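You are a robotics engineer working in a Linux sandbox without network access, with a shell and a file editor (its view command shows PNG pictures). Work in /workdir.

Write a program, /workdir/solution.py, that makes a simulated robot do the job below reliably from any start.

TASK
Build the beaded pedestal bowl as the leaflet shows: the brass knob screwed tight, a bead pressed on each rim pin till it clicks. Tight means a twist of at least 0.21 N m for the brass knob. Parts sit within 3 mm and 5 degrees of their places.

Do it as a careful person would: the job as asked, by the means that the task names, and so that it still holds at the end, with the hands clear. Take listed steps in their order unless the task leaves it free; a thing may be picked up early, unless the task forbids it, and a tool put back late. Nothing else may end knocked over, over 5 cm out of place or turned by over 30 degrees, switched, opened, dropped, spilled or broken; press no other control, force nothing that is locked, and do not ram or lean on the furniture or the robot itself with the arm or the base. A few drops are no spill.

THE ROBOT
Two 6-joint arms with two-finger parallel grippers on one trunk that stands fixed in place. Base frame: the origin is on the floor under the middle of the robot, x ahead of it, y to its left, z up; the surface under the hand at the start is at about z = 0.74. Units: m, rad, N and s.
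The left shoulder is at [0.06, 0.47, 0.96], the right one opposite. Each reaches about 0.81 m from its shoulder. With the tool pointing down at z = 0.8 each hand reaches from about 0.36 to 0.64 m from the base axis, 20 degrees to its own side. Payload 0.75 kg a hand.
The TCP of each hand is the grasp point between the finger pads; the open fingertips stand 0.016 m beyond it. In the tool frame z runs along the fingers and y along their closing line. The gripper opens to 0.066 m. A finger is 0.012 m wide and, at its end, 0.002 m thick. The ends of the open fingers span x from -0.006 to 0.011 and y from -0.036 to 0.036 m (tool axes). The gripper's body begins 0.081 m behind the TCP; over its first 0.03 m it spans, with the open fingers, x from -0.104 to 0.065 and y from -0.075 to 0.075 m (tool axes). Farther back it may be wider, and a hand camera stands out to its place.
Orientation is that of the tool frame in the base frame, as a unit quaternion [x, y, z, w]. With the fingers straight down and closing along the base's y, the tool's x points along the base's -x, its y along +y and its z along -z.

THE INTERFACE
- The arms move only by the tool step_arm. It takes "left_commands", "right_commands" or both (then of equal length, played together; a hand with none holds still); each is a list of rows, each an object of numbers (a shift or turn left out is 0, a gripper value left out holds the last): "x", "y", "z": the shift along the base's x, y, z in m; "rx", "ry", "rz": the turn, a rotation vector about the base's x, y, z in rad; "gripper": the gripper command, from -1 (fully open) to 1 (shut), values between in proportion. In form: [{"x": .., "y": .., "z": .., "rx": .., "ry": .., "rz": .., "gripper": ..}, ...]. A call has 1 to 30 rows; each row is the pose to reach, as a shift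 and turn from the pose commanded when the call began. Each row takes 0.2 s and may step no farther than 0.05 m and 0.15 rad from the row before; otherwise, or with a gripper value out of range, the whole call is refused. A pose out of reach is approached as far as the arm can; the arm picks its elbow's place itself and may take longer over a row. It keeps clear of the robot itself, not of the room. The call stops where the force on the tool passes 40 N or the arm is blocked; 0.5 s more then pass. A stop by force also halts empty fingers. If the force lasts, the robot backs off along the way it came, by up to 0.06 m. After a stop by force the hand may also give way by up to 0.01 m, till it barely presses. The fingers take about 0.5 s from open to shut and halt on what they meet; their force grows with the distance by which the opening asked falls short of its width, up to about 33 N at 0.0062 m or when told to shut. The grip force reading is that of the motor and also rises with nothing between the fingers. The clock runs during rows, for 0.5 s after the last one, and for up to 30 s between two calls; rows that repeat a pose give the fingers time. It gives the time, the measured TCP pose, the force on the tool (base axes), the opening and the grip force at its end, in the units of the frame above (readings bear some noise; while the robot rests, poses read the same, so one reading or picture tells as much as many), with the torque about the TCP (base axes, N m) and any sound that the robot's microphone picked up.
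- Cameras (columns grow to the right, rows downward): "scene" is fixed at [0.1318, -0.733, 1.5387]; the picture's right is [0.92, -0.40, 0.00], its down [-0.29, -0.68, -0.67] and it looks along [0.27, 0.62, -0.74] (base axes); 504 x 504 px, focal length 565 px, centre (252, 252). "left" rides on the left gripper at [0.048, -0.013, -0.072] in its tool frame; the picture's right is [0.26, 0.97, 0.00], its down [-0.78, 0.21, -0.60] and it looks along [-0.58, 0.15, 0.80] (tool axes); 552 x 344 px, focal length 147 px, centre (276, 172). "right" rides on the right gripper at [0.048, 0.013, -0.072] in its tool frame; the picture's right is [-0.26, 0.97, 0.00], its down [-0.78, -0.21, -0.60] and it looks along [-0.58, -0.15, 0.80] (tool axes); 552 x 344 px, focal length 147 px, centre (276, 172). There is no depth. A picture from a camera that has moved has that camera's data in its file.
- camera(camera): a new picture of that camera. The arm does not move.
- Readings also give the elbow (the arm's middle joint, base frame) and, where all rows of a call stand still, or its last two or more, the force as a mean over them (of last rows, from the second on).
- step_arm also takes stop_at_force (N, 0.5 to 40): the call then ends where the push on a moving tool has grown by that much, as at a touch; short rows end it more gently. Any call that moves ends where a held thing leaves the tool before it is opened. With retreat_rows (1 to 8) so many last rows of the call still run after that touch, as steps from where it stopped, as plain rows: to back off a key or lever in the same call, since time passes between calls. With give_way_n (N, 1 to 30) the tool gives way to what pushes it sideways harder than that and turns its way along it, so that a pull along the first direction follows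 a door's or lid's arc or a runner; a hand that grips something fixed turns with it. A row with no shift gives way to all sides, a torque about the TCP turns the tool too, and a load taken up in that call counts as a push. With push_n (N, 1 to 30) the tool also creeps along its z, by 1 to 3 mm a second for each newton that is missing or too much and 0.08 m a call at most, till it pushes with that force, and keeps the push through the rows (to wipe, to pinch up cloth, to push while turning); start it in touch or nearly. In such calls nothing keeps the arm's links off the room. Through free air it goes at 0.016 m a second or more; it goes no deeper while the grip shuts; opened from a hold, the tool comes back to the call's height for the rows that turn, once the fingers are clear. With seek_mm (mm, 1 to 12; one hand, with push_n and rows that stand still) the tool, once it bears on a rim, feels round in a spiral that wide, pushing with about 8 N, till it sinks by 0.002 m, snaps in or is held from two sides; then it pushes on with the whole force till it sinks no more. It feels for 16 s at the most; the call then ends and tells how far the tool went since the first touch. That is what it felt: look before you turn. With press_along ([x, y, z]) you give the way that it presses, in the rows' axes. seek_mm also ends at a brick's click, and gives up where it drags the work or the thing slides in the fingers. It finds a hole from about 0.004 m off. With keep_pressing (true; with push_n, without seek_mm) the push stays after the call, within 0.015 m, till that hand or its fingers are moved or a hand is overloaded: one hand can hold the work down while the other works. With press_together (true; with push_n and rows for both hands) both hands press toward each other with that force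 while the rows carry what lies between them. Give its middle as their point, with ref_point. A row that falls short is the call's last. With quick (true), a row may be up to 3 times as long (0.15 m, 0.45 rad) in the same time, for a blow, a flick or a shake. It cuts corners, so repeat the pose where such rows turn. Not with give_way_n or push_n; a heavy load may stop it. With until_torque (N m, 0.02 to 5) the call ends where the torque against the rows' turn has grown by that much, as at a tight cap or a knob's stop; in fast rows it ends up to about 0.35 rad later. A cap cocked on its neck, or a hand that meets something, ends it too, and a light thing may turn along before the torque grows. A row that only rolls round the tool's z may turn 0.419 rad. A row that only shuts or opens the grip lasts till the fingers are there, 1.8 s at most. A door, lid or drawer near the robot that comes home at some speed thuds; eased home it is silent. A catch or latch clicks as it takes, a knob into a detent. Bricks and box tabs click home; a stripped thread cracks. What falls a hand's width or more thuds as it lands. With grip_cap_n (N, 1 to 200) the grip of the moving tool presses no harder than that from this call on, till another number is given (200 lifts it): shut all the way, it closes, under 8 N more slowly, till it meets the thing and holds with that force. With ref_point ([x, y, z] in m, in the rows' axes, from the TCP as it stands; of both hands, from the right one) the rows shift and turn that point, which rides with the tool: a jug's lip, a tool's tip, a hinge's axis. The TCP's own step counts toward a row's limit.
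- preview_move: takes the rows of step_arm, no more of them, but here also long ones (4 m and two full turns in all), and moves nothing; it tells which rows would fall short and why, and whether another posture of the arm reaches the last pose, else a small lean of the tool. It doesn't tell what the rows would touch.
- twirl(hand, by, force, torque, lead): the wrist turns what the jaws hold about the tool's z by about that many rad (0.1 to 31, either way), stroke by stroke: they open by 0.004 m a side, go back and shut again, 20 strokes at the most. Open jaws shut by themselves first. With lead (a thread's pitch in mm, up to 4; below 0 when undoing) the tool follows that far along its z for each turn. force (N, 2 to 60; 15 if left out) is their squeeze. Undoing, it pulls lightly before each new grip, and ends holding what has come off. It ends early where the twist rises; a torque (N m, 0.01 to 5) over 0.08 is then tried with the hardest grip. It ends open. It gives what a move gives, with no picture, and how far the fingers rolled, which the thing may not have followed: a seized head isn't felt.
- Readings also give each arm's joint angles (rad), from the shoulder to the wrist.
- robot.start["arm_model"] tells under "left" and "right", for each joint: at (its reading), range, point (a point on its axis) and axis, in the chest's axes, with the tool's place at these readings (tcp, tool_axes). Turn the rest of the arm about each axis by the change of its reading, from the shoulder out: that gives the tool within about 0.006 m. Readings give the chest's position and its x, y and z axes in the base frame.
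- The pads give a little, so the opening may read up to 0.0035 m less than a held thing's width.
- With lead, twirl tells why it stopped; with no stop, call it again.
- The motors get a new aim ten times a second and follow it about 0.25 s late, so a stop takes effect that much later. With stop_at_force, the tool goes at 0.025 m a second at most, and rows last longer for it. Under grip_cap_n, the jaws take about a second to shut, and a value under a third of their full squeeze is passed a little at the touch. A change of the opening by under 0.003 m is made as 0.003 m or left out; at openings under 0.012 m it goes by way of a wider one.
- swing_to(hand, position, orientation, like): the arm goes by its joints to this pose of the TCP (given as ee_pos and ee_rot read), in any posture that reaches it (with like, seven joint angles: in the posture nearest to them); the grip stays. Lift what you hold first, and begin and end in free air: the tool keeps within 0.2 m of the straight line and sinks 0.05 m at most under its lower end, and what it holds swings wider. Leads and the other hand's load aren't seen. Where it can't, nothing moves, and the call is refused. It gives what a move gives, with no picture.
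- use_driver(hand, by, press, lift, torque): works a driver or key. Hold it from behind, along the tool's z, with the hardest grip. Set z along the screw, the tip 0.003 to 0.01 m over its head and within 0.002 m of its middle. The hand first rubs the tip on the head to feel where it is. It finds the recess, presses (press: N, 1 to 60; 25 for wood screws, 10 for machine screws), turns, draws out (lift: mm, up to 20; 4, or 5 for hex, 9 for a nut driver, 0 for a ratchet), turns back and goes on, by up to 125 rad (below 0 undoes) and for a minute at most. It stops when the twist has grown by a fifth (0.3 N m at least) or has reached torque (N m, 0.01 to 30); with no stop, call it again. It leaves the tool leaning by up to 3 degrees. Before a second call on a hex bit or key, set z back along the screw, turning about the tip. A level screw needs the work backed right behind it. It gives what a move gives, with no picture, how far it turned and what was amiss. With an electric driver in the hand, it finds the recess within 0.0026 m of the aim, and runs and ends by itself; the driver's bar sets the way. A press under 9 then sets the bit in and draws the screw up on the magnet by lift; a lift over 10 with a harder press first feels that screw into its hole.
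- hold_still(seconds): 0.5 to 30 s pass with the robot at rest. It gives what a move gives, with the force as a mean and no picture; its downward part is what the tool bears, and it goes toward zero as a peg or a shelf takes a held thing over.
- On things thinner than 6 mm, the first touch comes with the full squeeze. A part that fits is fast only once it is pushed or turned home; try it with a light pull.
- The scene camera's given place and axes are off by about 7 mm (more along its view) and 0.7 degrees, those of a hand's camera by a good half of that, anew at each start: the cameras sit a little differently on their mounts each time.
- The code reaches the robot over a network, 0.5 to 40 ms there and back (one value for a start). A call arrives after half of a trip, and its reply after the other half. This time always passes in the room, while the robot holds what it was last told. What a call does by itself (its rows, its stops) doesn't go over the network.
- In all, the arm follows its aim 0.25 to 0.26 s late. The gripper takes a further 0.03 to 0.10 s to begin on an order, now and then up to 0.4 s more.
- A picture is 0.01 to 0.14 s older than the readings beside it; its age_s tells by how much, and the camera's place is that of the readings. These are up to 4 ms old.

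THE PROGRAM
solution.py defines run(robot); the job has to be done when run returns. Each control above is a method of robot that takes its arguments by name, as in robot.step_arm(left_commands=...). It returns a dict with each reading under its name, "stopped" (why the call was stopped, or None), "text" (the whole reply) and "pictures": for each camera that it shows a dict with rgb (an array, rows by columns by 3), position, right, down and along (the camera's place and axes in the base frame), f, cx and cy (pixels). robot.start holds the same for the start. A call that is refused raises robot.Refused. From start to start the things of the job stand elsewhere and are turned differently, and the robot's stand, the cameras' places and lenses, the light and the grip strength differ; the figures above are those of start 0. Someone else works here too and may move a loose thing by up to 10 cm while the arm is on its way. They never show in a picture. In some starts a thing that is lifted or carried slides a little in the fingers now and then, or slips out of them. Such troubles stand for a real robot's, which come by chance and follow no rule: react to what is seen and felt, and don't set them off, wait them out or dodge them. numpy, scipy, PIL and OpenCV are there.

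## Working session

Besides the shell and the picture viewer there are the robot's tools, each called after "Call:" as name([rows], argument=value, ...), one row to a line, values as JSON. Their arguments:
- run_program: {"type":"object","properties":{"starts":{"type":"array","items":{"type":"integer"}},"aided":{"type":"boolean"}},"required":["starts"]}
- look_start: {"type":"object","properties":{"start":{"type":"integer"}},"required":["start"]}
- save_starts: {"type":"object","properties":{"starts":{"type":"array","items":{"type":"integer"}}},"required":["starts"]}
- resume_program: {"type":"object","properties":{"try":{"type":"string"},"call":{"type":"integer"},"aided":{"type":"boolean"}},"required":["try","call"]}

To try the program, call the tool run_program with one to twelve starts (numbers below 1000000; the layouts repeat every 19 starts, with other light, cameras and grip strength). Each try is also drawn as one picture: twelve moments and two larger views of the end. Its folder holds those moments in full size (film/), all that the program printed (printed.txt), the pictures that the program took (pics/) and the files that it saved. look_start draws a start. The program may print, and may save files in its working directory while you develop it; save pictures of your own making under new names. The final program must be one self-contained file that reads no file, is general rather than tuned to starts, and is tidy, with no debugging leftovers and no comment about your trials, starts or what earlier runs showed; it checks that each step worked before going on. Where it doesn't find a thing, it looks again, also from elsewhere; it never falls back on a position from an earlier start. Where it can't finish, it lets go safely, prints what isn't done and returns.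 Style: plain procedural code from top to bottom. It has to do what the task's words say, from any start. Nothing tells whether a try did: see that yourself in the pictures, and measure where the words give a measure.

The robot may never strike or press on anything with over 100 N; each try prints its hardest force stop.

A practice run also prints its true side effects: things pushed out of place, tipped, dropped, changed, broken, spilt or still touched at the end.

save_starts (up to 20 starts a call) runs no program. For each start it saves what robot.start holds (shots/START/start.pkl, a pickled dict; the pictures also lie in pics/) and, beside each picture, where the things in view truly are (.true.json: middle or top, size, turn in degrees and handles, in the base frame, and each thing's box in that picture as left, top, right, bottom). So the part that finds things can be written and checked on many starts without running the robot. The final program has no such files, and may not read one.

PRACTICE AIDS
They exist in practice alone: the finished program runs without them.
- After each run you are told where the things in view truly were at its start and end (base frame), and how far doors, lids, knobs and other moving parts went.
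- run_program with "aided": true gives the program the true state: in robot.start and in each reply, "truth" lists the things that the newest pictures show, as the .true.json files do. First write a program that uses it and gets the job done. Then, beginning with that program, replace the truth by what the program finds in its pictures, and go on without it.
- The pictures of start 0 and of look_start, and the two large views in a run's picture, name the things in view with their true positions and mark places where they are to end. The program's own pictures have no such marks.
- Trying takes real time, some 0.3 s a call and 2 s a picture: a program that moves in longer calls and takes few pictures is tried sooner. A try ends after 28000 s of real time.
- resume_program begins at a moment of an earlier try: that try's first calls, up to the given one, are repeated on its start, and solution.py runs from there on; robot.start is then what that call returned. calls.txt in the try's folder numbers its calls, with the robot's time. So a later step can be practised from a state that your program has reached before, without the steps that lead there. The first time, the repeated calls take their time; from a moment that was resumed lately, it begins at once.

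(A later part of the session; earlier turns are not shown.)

```bash
cd /workdir/dev && cat p3_plan.py
```

```text
# ---------------------------------------------------------------- planning

def lattice(x, y, z, step=0.015):
    return np.stack(np.meshgrid(*(np.linspace(a, b, int((b - a) / step) + 2) for a, b in (x, y, z))), -1).reshape(-1, 3)


HAND = np.concatenate([lattice((-0.022, 0.022), (-0.075, 0.075), (-0.107, -0.081)), lattice((0.03, 0.065), (-0.005, 0.035), (-0.1, -0.068)),
                       lattice((-0.13, -0.04), (-0.038, 0.038), (-0.152, -0.103)), lattice((-0.04, 0.04), (-0.04, 0.04), (-0.24, -0.107), 0.025)])
JAW = np.concatenate([lattice((x - half, x + half), (0.0, thick), (z, z))[::2] for z, x, half, thick in (
    (0.016, 0.003, 0.0055, 0.003), (0.008, 0.003, 0.007, 0.005), (0.0, 0.002, 0.009, 0.009), (-0.01, 0.001, 0.012, 0.013), (-0.02, 0.0, 0.015, 0.018),
    (-0.035, 0.0, 0.021, 0.025), (-0.052, 0.0, 0.027, 0.031), (-0.066, 0.0, 0.025, 0.031))])
FENCE = np.array([(-0.36, -0.5, 0.005), (0.3, 0.45, 1.0)])   # the hand stays in this box over the mat
LIFT = 0.025                                    # a thing is lifted straight up so far
TURNING_PITCHES = np.radians(np.arange(-45, 46, 6))


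def thing(part, p, R=np.eye(3), strayed=False):
    S.things.append(SimpleNamespace(part=part, p=p, R=R, strayed=strayed, placed=False))
    return S.things[-1]


def centre(item):
    """The point of its axis where a thing is gripped."""
    return item.p + item.part.hold * item.R[:, 2]


def tilt(up):
    """How far a part is from upright, by its axis' upward share."""
    return np.arccos(np.clip(up, -1, 1))


def room_at(points, but=()):
    """How far each point is from the nearest thing."""
    tubes = [(*(centre(t) + (low - t.part.hold) * UP), high - low, inner or -1.0, outer)
             for t in S.things if not any(t is b for b in but) for inner, outer, low, high in t.part.solids]
    if not tubes:
        return np.ones(len(points))
    x, y, z, height, inner, outer = np.array(tubes).T
    px, py, pz = points.T[..., None]
    off = np.hypot(px - x, py - y)
    return np.maximum(np.maximum(off - outer, inner - off), np.maximum(pz - z - height, z - pz)).min(1)


def clearance(poses, width, but=()):
    """The least distance of the hand from the things on the table, and of its body from the fence, over some poses."""
    hand = np.concatenate([HAND] + [(JAW + [0, width / 2, 0]) * [1, side, 1] for side in (-1, 1)])
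    body = np.concatenate([p + HAND @ R.T for p, R in poses])
    return min((body - FENCE[0]).min(), (FENCE[1] - body).min(), *(room_at(p + hand @ R.T, but).min() for p, R in poses))


def strain(p, R):
    """How awkward a pose is for the arm: 0 at ease, 1 and more out of reach."""
    toward = heading(p - WRIST * R[:, 2])
    q = joints_for(true_tool, p, R, np.array([toward, 0.3, 1.5, 0.0, 1.2, wrap(toward - lean_and_yaw(R)[1])]))
    if length(gap(p, R, *true_tool(q)[:2])) > 0.001:
        return 2.0
    tcp, axes, _ = nominal_tool(q)
    near_trunk = max((0.28 - tcp[0]) / 0.06, (0.29 - length((tcp - WRIST * axes[:, 2])[:2])) / 0.04)
    return max(0.0, near_trunk, (-0.15 - q[1]) / 0.15, (q[1] - 0.9) / 0.27, (1.0 - q[2]) / 0.65, (q[2] - 2.3) / 0.3,
               np.interp(abs(q[3]), (0.5, 1.2, 2.0), (0.0, 0.875, 1.0)), (0.7 - q[4]) / 0.45, (q[4] - 1.8) / 0.3, (abs(wrap(q[5])) - 2.6) / 0.35)


def backed(p, R, z):
    """The pose drawn back along the fingers, by 0.15 m at most, and on straight up to a height."""
    back = np.clip((p[2] - z) / R[2, 2], 0.0, 0.15)
    return at_height(p - back * R[:, 2], max(z, p[2])), R


def way_in(p, R):
    """Poses on the way between a pose and the height of travel."""
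    return [backed(p, R, z) for z in np.arange(p[2], max(p[2], 0.2) + 0.01, 0.02)]


def cheapest(choices, width, but=(), least_room=0.002):
    """Of (cost, p, R), the pose that is best by its cost, the arm's ease and the room round the hand; or None."""
    best, least = None, np.inf
    for cost, p, R in sorted(choices, key=lambda choice: choice[0]):
        if cost > least:
            break
        effort = strain(p, R)
        if effort < 1 and cost + effort < least and strain(*way_in(p, R)[-1]) < 1.5:
            room = clearance(way_in(p, R) + way_in(p + LIFT * UP, R), width, but)
            cost += effort + 60 * max(0.015 - room, 0.0) + 1500 * max(0.002 - room, 0.0)
            if room > least_room and cost < least:
                best, least = (p, R), cost
    return best


def safe_height():
    """Where the TCP passes over everything, with what it holds."""
    top = max([ROD_TOP] + [t.p[2] + t.part.solids[-1][3] for t in S.things if t is not S.carried])
    return top + 0.02 + (max(S.p[2] - held()[0][2], 0.025) if S.carried else 0.016)


def travel(p, R, opening=None):
    """Draw back, cross above everything and come in along the fingers. The jaws change only once the hand is clear."""
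    z = safe_height()
    for _ in range(2):
        if S.p[2] < z - 0.01:
            move(*[backed(S.p, S.R, height) for height in np.linspace(S.p[2], z, 1 + int((z - S.p[2]) / 0.055 + 1))[1:]])
    if not S.exact:
        swing(S.p + 0.01 * UP, S.R)
    down = [backed(p, R, height) for height in np.linspace(z, p[2], int(max(z - p[2], 0.0) / 0.055) + 2)]
    move(*down, gripper=None if opening is None else jaws(opening))


def held():
    """The pose of what the hand holds."""
    return S.p + S.R @ S.held[0], S.R @ S.held[1]


def tool_for(p, R, height=0.0):
    """The tool's pose, near the attitude R, that sets the held part upright with that height of its axis at p."""
    R = turn(least_turn(R @ S.held[1][:, 2], UP)) @ R
    return p - height * UP - R @ S.held[0], R


def opening_for(part):
    return 0.03 if part is DISH else min(part.width + 0.016, OPENING)


def grip_pose(item, R):
    """The TCP's place for a grip with this attitude."""
    if item.part is DISH:
        inward = R[:, 2] - item.R[:, 2] * (R[:, 2] @ item.R[:, 2])
        return centre(item) - 0.0785 * inward / length(inward) + 0.012 * R[:, 2]
    return centre(item) - R @ item.part.pad


def working_grips(item):
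    """Attitudes, with their costs, from which the part can go straight on. The dish is taken by its wall, between two pins."""
    part, toward = item.part, heading(item.p)
    if tilt(item.R[2, 2]) > 0.4:
        return []
    if part is DISH:
        choices = [(abs(wrap(side - toward)) + 0.2 * (hand < 0) + 8 * (lean - 0.576), attitude(side - hand * np.pi / 2, 0.0, hand * lean))
                   for side in PIN_ANGLES + np.pi / 12 + yaw_of(item.R) for hand in (1, -1) for lean in (0.576, 0.72, 0.86)]
    else:
        liked = {'bead': -2.4, 'knob': 2.4}.get(part.name, 0.0)
        choices = [(0.2 * abs(off - liked) + 0.6 * rank, attitude(toward + off, np.radians(pitch)))
                   for rank, pitch in enumerate(part.pitches) for off in np.radians(np.arange(-165, 166, 15))]
    if part in (FOOT, COLLAR, DISH):
        choices = [(cost, R) for cost, R in choices if strain(grip_pose(item, R) - item.p + at_height(S.plinth.p, ROD_TOP + 0.01), R) < 0.9]
    return [(cost, turn(least_turn(UP, item.R[:, 2])) @ R) for cost, R in choices]


def turning_grips(item):
    """Attitudes for moving a small part to a free spot; each costs by how far from upright the part would be there."""
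    axis, ups = item.R[:, 2], np.array([attitude(0.0, pitch)[2] for pitch in TURNING_PITCHES])
    choices = [(pitch, attitude(np.arctan2(axis[1], axis[0]) + yaw, pitch)) for yaw in np.arange(24) * np.pi / 12 for pitch in TURNING_PITCHES]
    return [(4 * tilt(ups @ R.T @ axis).min() + 0.5 * abs(pitch), R) for pitch, R in choices
            if item.part is BEAD or item.part in (KNOB, COLLAR) and abs(R[:, 1] @ axis) < 0.15]


def plan_grip(item, grips, least_room):
    """The best of these attitudes that is within reach and clear of the other things, or None."""
    but = [item] + [t for t in S.things if t.part is RACK and centre(item)[2] > 1.7 * RACK.height]
    best = cheapest([(cost, grip_pose(item, R), R) for cost, R in grips], opening_for(item.part), but, least_room)


def free_spots(item):
    """A few places on the mat, well apart, with room for a thing."""
    spots, out = lattice((-0.11, 0.12), (-0.3, 0.3), (0.005, 0.005), 0.02)[::2], []
    room = np.min([room_at(spots + z * UP, [item]) for z in (0.0, 0.15)] + [MAT_HALF[0] + 0.03 - abs(spots[:, 0])], 0) - item.part.radius
    for i in np.argsort(0.05 * np.linalg.norm(spots - [0.0, -0.1, 0.0], axis=1) - np.minimum(room, 0.05)):
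        if room[i] > 0.015 and all(length(spots[i] - other) > 0.1 for other in out):
            out.append(spots[i])
    return out[:4]


def plan_rest():
    """A pose that puts the load down on a free spot, as near upright as the hand can bring it; or None."""
    part, spots, choices = S.carried.part, free_spots(S.carried), []
    for R in (turn(yaw * UP) @ S.R @ turn([0, by, 0]) for yaw in np.arange(12) * np.pi / 6 for by in np.radians(np.arange(-90, 91, 6))):
        body = (S.held[0] + (part.bulk if part is DISH else part.skin) @ S.held[1].T) @ R.T
        if R[2, 2] < -0.65:
            choices += [(4 * tilt((R @ S.held[1])[2, 2]), at_height(spot - body.mean(0), -body[:, 2].min()), R) for spot in spots]
    return cheapest(choices, opening_for(part), [S.carried])
```

```bash
cd /workdir/dev && cat p4_find.py
```

```text
# ---------------------------------------------------------------- finding

def convincing(fit, least=0.6):
    return fit.outline > least and not np.fmax(fit.ring, fit.pins) < 0.5 and fit.count >= 10 and abs(fit.swell) < 0.7


def best_fit(fits):
    return max(fits, key=lambda fit: fit.count)


def yaw_of(R):
    return float(np.arctan2(R[1, 0], R[0, 0]))


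def loose(part):
    return [t for t in S.things if t.part is part and not t.placed]


def forget(item):
    """A thing is not where it was thought to be; the search for it will begin there."""
    S.things = [t for t in S.things if t is not item]
    S.lost = item


def other_way_up(bead):
    """A bead has a top, but looks the same either way up: from now on take its other end for the top."""
    bead.p, bead.R, bead.placed = bead.p + BEAD.height * bead.R[:, 2], bead.R * [1, -1, -1], False


def take_stock(views):
    """Find the parts as they are laid out: standing on the mat, the beads in rows on their racks."""
    for part in (PLINTH, FOOT, COLLAR, DISH, KNOB, BEAD):
        lift, most = (RACK.height, 12) if part is BEAD else (0.0, 1)
        turns = np.arange(-2, 2) * np.pi / 24 if part is DISH else [0.0]
        spread = [0.004, 0.004, 0.002, 1e-4, 1e-4, 0.05 if part is DISH else 1e-4]
        fits = [best_fit(fit_part(views, part, p, turn(a * UP), spread) for a in turns)
                for p, score in likely_places(views, part, (0.0, 0.0), MAT_HALF + 0.05, lift, most + 3) if score > 0.25]
        for fit in sorted(filter(convincing, fits), key=lambda fit: -fit.outline):
            if len(loose(part)) < most and all(length((fit.p - t.p)[:2]) > 0.8 * (part.radius + t.part.radius) for t in S.things):
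                thing(part, at_height(fit.p, ground(fit.p) + lift), fit.R)
    pegs = [at_height(t.p, 0.0) for t in loose(BEAD)]
    for p in pegs if len(pegs) > 1 else []:
        along = sorted((other - p for other in pegs), key=length)[1]
        for share in (-0.4, -0.13, 0.13, 0.4):
            thing(RACK, p + share * along)


def confirm(item, view):
    """Is the thing where it is thought to be? A loose thing's place is brought up to date."""
    fit = fit_part([view], item.part, item.p, item.R, [0.003, 0.003, 0.0002, 1e-4, 1e-4, 0.02 if item.part is DISH else 1e-4])
    if item.placed or item.R[2, 2] < 0.9:
        fit.ring = np.nan
    there = convincing(fit, 0.55) and not (item.placed and length(fit.p - item.p) > 0.004)
    if there and not item.placed:
        item.p, item.R = at_height(fit.p, item.p[2]), fit.R
    return there


def views_round(p, distance):
    """Pictures of a place from up to three sides, the fingers about so far from it."""
    taken = []
    for _ in range(3):
        choices = []
        for yaw in heading(p) + np.arange(-5, 6) * np.pi / 6:
            alike = max([np.cos(2 * (yaw - other)) for other in taken], default=0.0)
            for pitch, more in ((0.3, 0.0), (0.3, 0.06), (0.0, 0.06), (0.6, 0.06), (0.1, 0.13), (0.6, 0.13)):
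                R = attitude(yaw, pitch)
                tcp = p - (distance + more) * R[:, 2]
                if room_at(np.linspace(p + 0.012 * UP, camera_on(tcp, R)[0], 25)[3:]).min() > 0:
                    choices.append((1.5 * max(alike + 0.5, 0.0) + 10 * more + abs(pitch - 0.3), tcp, R))
        pose = cheapest(choices, OPENING, least_room=0.012)
        if pose is None:
            return
        taken.append(lean_and_yaw(pose[1])[1])
        travel(*pose, OPENING)
        yield look(learn=True)


def fit_any_way(views, part, p):
    """Fit a part near a place on the ground, whichever way it lies there; None where it is not there."""
    fits = []
    for lean in np.radians(part.tilts):
        sides = np.arange(-2, 2) * np.pi / 24 if part is DISH else np.arange(12 if np.sin(lean) > 0.1 else 1) * np.pi / 6
        for R in (turn(side * UP) @ turn([0, lean, 0]) for side in sides):
            start = at_height(p - part.hold * R[:, 2], p[2] - (part.bulk if part is DISH else part.skin).dot(R[2]).min())
            fits += [fit_part(views, part, start + rise * UP, R, [0.004, 0.004, 0.003, 0.1, 0.1, 0.2]) for rise in (0.0, -0.005, 0.005)]
    return max((fit for fit in fits if convincing(fit, 0.7)), default=None,
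               key=lambda fit: fit.outline + 0.2 * np.nan_to_num(np.fmax(fit.ring, fit.pins), nan=0.5))


def is_free(part, p):
    """Could the part stand here without being inside a known thing?"""
    return room_at(p[None] + min(part.hold, 0.012) * UP, [S.dish])[0] > 0.3 * part.radius


def places_round(part, spot):
    """Where the part may be, the likeliest first, by pictures of a spot on the ground or in the dish."""
    if spot[2] > 0:
        views, half, lifts = list(views_round(spot, 0.06)), 0.05, [spot[2]]
    else:
        cover = [(DISH, S.dish.p, S.dish.R)] if S.dish else []
        views, half, lifts = [without(view, cover) for view in views_round(spot, 0.14)], 0.16, [0.0, RACK.height][:1 + (part is BEAD)]
    places = [found for lift in lifts for found in likely_places(views, part, spot[:2], (half, half), lift, 25)]
    return [p for p, score in sorted(places, key=lambda found: -found[1]) if score > 0.36 and is_free(part, p)]


def search(part):
    """Look for a part round the place where it was lost, then in the dish, then all over the table within reach."""
    near, axis = (at_height(S.lost.p, 0.0), S.lost.R[:, 2]) if S.lost else (np.zeros(3), UP)
    S.lost = None
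    spots = sorted(lattice((-0.07, 0.09), (-0.3, 0.26), (0.0, 0.0), 0.3)[::2], key=lambda spot: length(spot - near))
    bowls = [t.p + DISH_FLOOR * UP for t in S.things if t.part is DISH and part is not FOOT and part is not PLINTH]
    tried = []
    for spot in [near] + bowls + spots:
        for p in [p for p in places_round(part, spot) if all(length(p - other) > 0.01 for other in tried)][:2]:
            tried.append(p)
            views = list(views_round(p + part.hold * UP, 0.03 + part.radius))
            fit = fit_any_way(views, part, p) if views else None
            if fit and is_free(part, fit.p + part.hold * (fit.R[:, 2] - UP)):
                item = thing(part, fit.p, fit.R, strayed=True)
                if part is BEAD and fit.R[:, 2] @ axis < 0:
                    other_way_up(item)
                return


def find(part):
    """A loose part of this kind: one that has strayed, else the one farthest from the plinth."""
    if S.lost or not loose(part):
        search(part)
    if not loose(part):
        raise Trouble('the %s was not found' % part.name)
    return max(loose(part), key=lambda t: (t.strayed, S.plinth and length(t.p - S.plinth.p)))


def see_held(view):
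    """Measure how the part sits in the hand; it may have slid or tipped."""
    part, (p, R) = S.carried.part, held()
    if part.radius < 0.03:   # it is seen whole between the fingers
        view = SimpleNamespace(**{**vars(view), 'clear': np.ones_like(view.clear)})
    if part is DISH:
        tips = [turn(S.R @ [x, y, 0.0]) for x in (0.0, -0.07, 0.07, -0.14, 0.14) for y in (0.0, -0.05, 0.05)]
        fit = best_fit(fit_part([view], part, S.p + T @ (p - S.p), T @ R, [0.003] * 3 + [0.05] * 3) for T in tips)
    else:
        lean = [0.01 if part is KNOB else 0.04] * 2 + [1e-4]
        fit = fit_part([view], part, p, R, [0.0015, 0.0005, 0.0012] + lean, S.R)
        if length(fit.p - p) > 0.0008 or not convincing(fit, 0.8):
            tips = [turn(a * S.R[:, 1]) for a in ((0.0, -0.3, 0.3) if part is BEAD else (0.0,))]
            fits = [fit_part([view], part, p + part.hold * (R - T @ R)[:, 2] - down * UP, T @ R, [0.002, 0.0005, 0.003] + lean, S.R)
                    for down in (0.0, 0.003, 0.006, 0.01) for T in tips]
            fit = max([fit] + fits, key=lambda fit: fit.count - 15 * abs(fit.swell - 0.08))
    if fit.outline > 0.5 and fit.count >= 15 and abs(fit.swell) < 0.7:
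        S.held = S.R.T @ (fit.p - S.p), S.R.T @ fit.R


def marker():
    """The part by which the bowl's place is measured."""
    return S.dish or S.plinth


def shift_stack(p, R):
    marker().p, marker().R = p, R
    for t in S.things:
        if t.placed:
            t.p = at_height(p, t.p[2])
    for k, bead in S.beads.items():
        bead.p = pin_points(S.dish.p, S.dish.R, BEAD_SEAT)[k]


def past_load(view):
    """The view without what the hand holds and what stands on the marker."""
    p, R = view.tool
    load = [(S.carried.part, p + R @ S.held[0], R @ S.held[1])] if S.carried else []
    return without(view, load + [(t.part, t.p, t.R) for t in S.things if t.placed and t.part is not BEAD and t.p[2] > marker().p[2]])


def see_stack(view):
    """Measure where the bowl stands. False where the view does not show it there."""
    part, p, R, view = marker().part, marker().p, marker().R, past_load(view)
    if part is DISH:
        fits = (fit_part([view], part, p, turn(np.radians(a) * UP) @ R, [0.003, 0.003, 0.0005, 0.003, 0.003, 0.03], beads=S.beads)
                for a in (0, 3, -3, 6, -6, 9, -9, 12, -12))
        fit = next((fit for fit in fits if fit.pins > 0.6 and not fit.outline < 0.5 and fit.count >= 30), None)
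    else:
        fit = fit_part([view], part, p, R, [0.003, 0.003, 0.0001, 1e-4, 1e-4, 1e-4])
        fit = fit if fit.outline > 0.6 and fit.count >= 20 else None
    if fit and (part is DISH or length(fit.p - p) > 0.001):
        shift_stack(at_height(fit.p, part.seat), turn(yaw_of(fit.R) * UP))
    return fit is not None


def vantages(R):
    """Places over the table from which the camera sees the bowl past the fingers and their load, the best first."""
    rim, out = marker().p + marker().part.skin @ marker().R.T, []
    for x, y in np.mgrid[-0.16:0.17:0.04, -0.16:0.17:0.04].reshape(2, -1).T:
        p = at_height(marker().p + [x, y, 0.0], safe_height())
        view = past_load(prepare(view_from(p, R, S.lens.rgb)))
        seen = sample(view.clear, project(view, rim)[None]).mean()
        effort = strain(p, R) if seen > 0.2 else 1.0
        if effort < 0.9:
            out.append((effort - 2 * seen + 4 * np.hypot(x, y) + length(p - S.p), p))
    return [p for _, p in sorted(out, key=lambda choice: choice[0])]


def check_stack(R):
    """Make sure of the bowl's place before a part is brought to it; if it has been moved, find it in the same pictures."""
    views = []
    for attempt in range(6):
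        side = turn((0.0, 0.0, 0.0, 0.6, -0.6, 1.2)[attempt] * UP) @ R
        for p in vantages(side)[attempt % 3 * 2:][:1]:
            travel(p, side)
            view = look(learn=S.carried.part is BEAD)
            see_held(view)
            views.append(past_load(view))
            if see_stack(view):
                return
            p0, R0 = marker().p, marker().R
            for place, _ in likely_places(views[-3:], marker().part, p0[:2], (0.12, 0.12), p0[2], 2):
                shift_stack(place, R0)
                if see_stack(view):
                    return
            shift_stack(p0, R0)
    raise Trouble('the bowl is not where it was')
```

```bash
cd /workdir/dev && cat p5_job.py
```

```text
# ---------------------------------------------------------------- handling

STROKE, THREAD = 2.4, 0.001                     # the wrist's roll to either side, the thread's pitch
SNUG, TIGHT, AMPLE = 0.14, 0.275, 0.31          # torques: that ends a stroke, that will do, that ends the tightening
KNOB_PROUD, BEAD_PROUD = 0.005, 0.007           # a loose knob stands so far over its seat, a loose bead's top over its pin
FINGER_END, DISH_WALL = np.array([0.003, 0.0, 0.016]), 0.535


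def grip(item, R):
    """Pick a thing up; it is looked at again just before the jaws shut. False where it is not there or not caught."""
    part = item.part
    travel(grip_pose(item, R) - 0.04 * R[:, 2], R, opening_for(part))
    if not confirm(item, look(learn=True)):
        return False
    move((grip_pose(item, R), R), step=0.012)
    if not confirm(item, look()):
        return False
    settle(grip_pose(item, R), within=0.0007)
    set_jaws(0.0)
    if abs(S.width - part.width) > 0.003:
        set_jaws(opening_for(part))
        return False
    p, axes = S.R.T @ (item.p - S.p), S.R.T @ item.R
    if part is DISH:   # its wall settles along the fingers
        slant = least_turn(axes[:, 2], -UP)
        tip = turn(slant * (1 - DISH_WALL / length(slant)))
        p, axes = tip @ p, tip @ axes
    else:              # the jaws centre it
        p[1] = -part.hold * axes[1, 2]
    S.carried, S.held = item, (p, axes)
    move((S.p + (1.6 if part is DISH else 1.0) * LIFT * UP, R), step=0.012)
    see_held(look())
    return True


def let_go():
    item, S.carried = S.carried, None
    item.p, item.R = held()
    set_jaws(opening_for(item.part))


def set_aside():
    """Put the load down on a free spot. How it comes to lie has to be seen afresh."""
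    item, pose = S.carried, plan_rest()
    if pose is None:
        raise Trouble('there is no free spot for the ' + item.part.name)
    travel(pose[0] + LIFT * UP, pose[1])
    look()
    move((pose[0] + 0.006 * UP, pose[1]), step=0.006)
    move((pose[0] - 0.001 * UP, pose[1]), step=0.002, free=False)
    let_go()
    forget(item)


def fetch(part):
    """Pick up a part of this kind. One that has tumbled or lies in a tight place is first moved to a free spot."""
    for _ in range(16):
        item = find(part)
        R = plan_grip(item, working_grips(item), 0.002)
        ready = R is not None
        R = R if ready else plan_grip(item, turning_grips(item), -0.005)
        if R is None:
            raise Trouble('there is no way to grip the ' + part.name)
        if not grip(item, R):
            forget(item)
        elif ready:
            return item
        else:
            set_aside()
    raise Trouble('the %s could not be picked up' % part.name)


def fell_into_place(item, seat):
    """After a slip: is the part on its rod or pin?"""
    if length((item.p - seat)[:2]) > 0.02:
        return False
    item.p, item.R, item.placed = seat, turn(yaw_of(item.R) * UP), True
    return any(confirm(item, view) for view in views_round(centre(item), 0.04 + item.part.radius))


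def bring(part, put_on, seat):
    """Fetch a part and put it on; seat() gives its place. After a miss or a slip, begin with it anew."""
    for _ in range(4):
        try:
            item = fetch(part)
            if put_on(item):
                break
            set_aside()
        except Dropped:
            item, S.carried = S.carried, None
            item.p, item.R = held()
            print('The %s slipped out of the fingers.' % part.name)
            note(S.robot.hold_still(seconds=3))
            if fell_into_place(item, seat()):
                break
            forget(item)
    else:
        raise Trouble('the %s would not go on' % part.name)
    item.p, item.R, item.placed = seat(), turn(yaw_of(item.R) * UP), True
    return item


def thread_on(tip, height, depth):
    """From just above, lower the held part's hole (at that height of its axis) over a tip. True where it went on."""
    hole = S.held[0] + height * S.held[1][:, 2]
    settle(tip, hole, 0.0004, slack=1.0)
    for _ in range(2):
        sink(fine_step(hole, tip - depth * UP)[1])
        if (S.p + S.R @ hole)[2] < tip[2] - 0.55 * depth:
            return True
    return False


def lower_onto(tip, R, height, depth):
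    """Bring the held part's hole down over the rod or a pin; tip() gives its end. After a miss, try round about."""
    for attempt in range(6):
        aside = 0.0012 * (attempt > 1) * np.array([np.cos(2.4 * attempt), np.sin(2.4 * attempt), 0.0])
        if attempt % 3 == 0:
            check_stack(R)
            travel(*tool_for(tip() + 0.018 * UP, R))
        see_held(look())
        move(tool_for(tip() + 0.005 * UP, R, height), step=0.005)
        view = look()
        see_held(view)
        if S.dish:
            see_stack(view)
        if thread_on(tip() + aside, height, depth):
            return True
        move(tool_for(tip() + 0.018 * UP, R, height), free=False)
    return False


def on_axis(z):
    return at_height(S.plinth.p, z)


def slide_down_rod(item):
    """Slide the held part down the rod, turned as the plinth is, and let go once it is seen on its seat."""
    part = item.part
    R = tool_for(S.p, turn(-wrap(12 * yaw_of(held()[1])) / 12 * UP) @ S.R)[1]
    if not lower_onto(lambda: on_axis(ROD_TOP), R, part.hole, 0.007):
        return False
    p, R = tool_for(on_axis(part.seat), R)
    move((p + 0.006 * UP, R), step=0.005, free=False)
    move((p - 0.002 * UP, R), step=0.002, free=False)
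    see_held(look())
    if held()[0][2] > part.seat + 0.008:
        move((p + (ROD_TOP - part.seat + 0.01) * UP, R), step=0.008, free=False)
        return False
    let_go()
    return True


def stack(part):
    item = bring(part, slide_down_rod, lambda: on_axis(part.seat))
    if part is DISH:
        S.dish = item


def bearing_down(turns):
    """Aims that turn the gripped knob about the rod and bear down on it, so that the plinth stays put."""
    yaw, q, lead, aims = lean_and_yaw(S.R)[1], S.q, lead_for(-7 * UP), []
    for by in turns:
        R = attitude(yaw - by)
        q = joints_for(true_tool, at_height(S.plinth.p - R @ KNOB.pad, S.p[2]), R, q)
        aims.append(q + S.sag + lead)
    return aims


def stroke():
    """Turn the knob as far as the wrist goes. True where it came snug on the way."""
    by = STROKE - S.q[5]
    aims = bearing_down(np.linspace(0.0, by, int(by / 0.12) + 2))
    play(aims[:1])
    play(aims[1:], until_torque=SNUG)
    return 'torque' in (S.reply['stopped'] or '')


def tighten(felt):
    """Turn on in small steps, each felt at rest. Gives the torque that the knob has borne twice so far."""
    play(bearing_down([0.0]))
    for _ in range(14):
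        play([S.aim + [0.0, 0.0, 0.0, 0.0, 0.0, 0.04]])
        felt.append(S.reply['right_wrist_torque'][2])
        if sorted(felt)[-2] > AMPLE:
            break
    return np.mean(sorted(felt)[-2:])


def grip_knob_anew(item, R):
    """Let go, turn the wrist back and grip again, clear of the dish's floor."""
    for _ in range(3):
        set_jaws(opening_for(KNOB))
        play([joints_for(true_tool, S.p + 0.006 * UP, S.R, S.q) + S.sag])
        play([np.r_[S.aim[:5], -STROKE]])
        settle(grip_pose(item, R) + 0.001 * UP, slack=0.001)
        set_jaws(0.0)
        if abs(S.width - KNOB.width) < 0.003:
            return
    raise Trouble('the knob is not between the fingers')


def screw_down():
    """Run the knob down its thread in strokes, then tighten it till it withstands the twist."""
    R = attitude(heading(S.plinth.p) + STROKE)
    item = bring(KNOB, lambda _: lower_onto(lambda: on_axis(ROD_TOP), R, 0.0, 0.007), lambda: on_axis(KNOB.seat + KNOB_PROUD))
    if not S.carried:
        travel(grip_pose(item, R) + 0.01 * UP, R, opening_for(KNOB))
        look(learn=True)
        grip_knob_anew(item, R)
    S.carried, felt, torques = None, [0.0], []
    for _ in range(16):
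        start, snug = S.q[5], stroke()
        item.p = on_axis(max(item.p[2] - THREAD * (S.q[5] - start) / (2 * np.pi), KNOB.seat))
        grip_knob_anew(item, R)
        if snug:
            torques.append(tighten(felt))
            if torques[-1] > (TIGHT if len(torques) < 4 else 0.24):
                set_jaws(opening_for(KNOB))
                return
    set_jaws(opening_for(KNOB))
    raise Trouble('the knob did not come tight')


def pin_at(k, z=PIN_TOP):
    return pin_points(S.dish.p, S.dish.R, z)[k]


def plan_pin(k):
    """The best attitude for setting the held bead on a pin."""
    best, least, upright = None, np.inf, tool_for(pin_at(k), S.R)[1]
    for a in np.arange(24) * np.pi / 12:
        R = turn(a * UP) @ upright
        p = pin_at(k, PIN_FOOT) - R @ S.held[0]
        room = clearance([(p, R), (p + 0.015 * UP, R)], opening_for(BEAD), [S.carried, S.dish])
        cost = max(strain(p, R), strain(p + 0.045 * UP, R)) + 100 * max(0.008 - room, 0.0) + 0.1 * abs(wrap(a))
        if cost < least:
            best, least = R, cost
    return best


def set_on_pin(k):
    on = lower_onto(lambda: pin_at(k), plan_pin(k), 0.0, 0.011)
    if on:
        let_go()
    return on


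def plan_press(top):
    """The attitude for pressing on a bead: the fingers' ends level, the camera on the side of the dish."""
    choices = [(attitude(heading(top) - hand * np.pi / 2, 0.0, hand * lean), lean) for hand in (1, -1) for lean in (0.0, 0.12, 0.25, 0.35)]
    return min(choices, key=lambda c: strain(top + 0.035 * UP - c[0] @ FINGER_END, c[0]) + 1.5 * c[1] + c[0][:, 0] @ (top - S.dish.p))[0]


def press_bead(k):
    """Press on the bead with the shut fingers, harder and harder till it clicks. A lean inward keeps the bowl from tipping."""
    R, clicks = plan_press(pin_at(k) + BEAD_PROUD * UP), S.clicks
    travel(pin_at(k) + (BEAD_PROUD + 0.012) * UP - R @ FINGER_END, R, 0.0)
    see_stack(look(learn=True))
    top, inward = pin_at(k) + BEAD_PROUD * UP, at_height(S.dish.p - pin_at(k), 0.0) / PIN_RING
    settle(top, FINGER_END, 0.0008, slack=1.0)
    sink(fine_step(FINGER_END, top - 0.002 * UP)[1])
    for force in range(5, 38, 4):
        end = S.p + S.R @ FINGER_END
        if S.clicks > clicks or S.reply['right_force'][2] > 34 or S.reply['stopped'] or end[2] < top[2] - 0.0055:
            break
        q = joints_for(true_tool, at_height(top, end[2]) - S.R @ FINGER_END, S.R, S.q)
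        play([q + S.sag + lead_for(force * (0.1 * inward - UP))] * 2)
    move((S.p + 0.02 * UP, S.R), free=False)


def fit_bead(k):
    """Set a bead on a pin and press it till it clicks. Without a click it may be missing or, after a fall, upside down."""
    clicks = S.clicks
    for _ in range(4):
        if k not in S.beads:
            S.beads[k] = bring(BEAD, lambda _: set_on_pin(k), lambda: pin_at(k, BEAD_SEAT))
        if S.clicks == clicks:
            press_bead(k)
        if S.clicks > clicks:
            return
        if not any(confirm(S.beads[k], view) for view in views_round(centre(S.beads[k]), 0.05)):
            forget(S.beads.pop(k))
        elif S.beads[k].strayed:
            other_way_up(S.beads.pop(k))
    raise Trouble('the bead did not click')


def withdraw():
    """Put down what the hand holds and take it clear of the work."""
    mishaps = suppress(Dropped, Trouble, S.robot.Refused)
    if S.carried:
        with mishaps:
            set_aside()
    if S.carried:
        let_go()
    with mishaps:
        travel(np.array([-0.05, -0.2, 0.25]), attitude(0.0), OPENING)


def run(robot):
    quarters_first = (0, 3, 6, 9, 1, 2, 4, 5, 7, 8, 10, 11)
    undone = ['foot', 'collar', 'dish', 'knob'] + ['bead %d' % (k + 1) for k in quarters_first]
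    begin(robot)
    try:
        park_left_arm()
        find_mat()
        take_stock(survey())
        S.plinth, *_ = [find(part) for part in (PLINTH, DISH, FOOT)]
        S.plinth.placed = True
        checkpoint('stock')
        for part in (FOOT, COLLAR, DISH):
            stack(part)
            undone.remove(part.name)
        checkpoint('dish')
        screw_down()
        undone.remove('knob')
        checkpoint('knob')
        for k in quarters_first[:NBEADS]:
            try:
                fit_bead(k)
                undone.remove('bead %d' % (k + 1))
            except Trouble as trouble:
                print('Pin %d: %s.' % (k + 1, trouble))
                withdraw()
            checkpoint('bead%d' % k)
    except (Trouble, robot.Refused) as trouble:
        print('Stopped: %s.' % trouble)
    withdraw()
    print('Not done: ' + ', '.join(undone) if undone else 'Done.')
```

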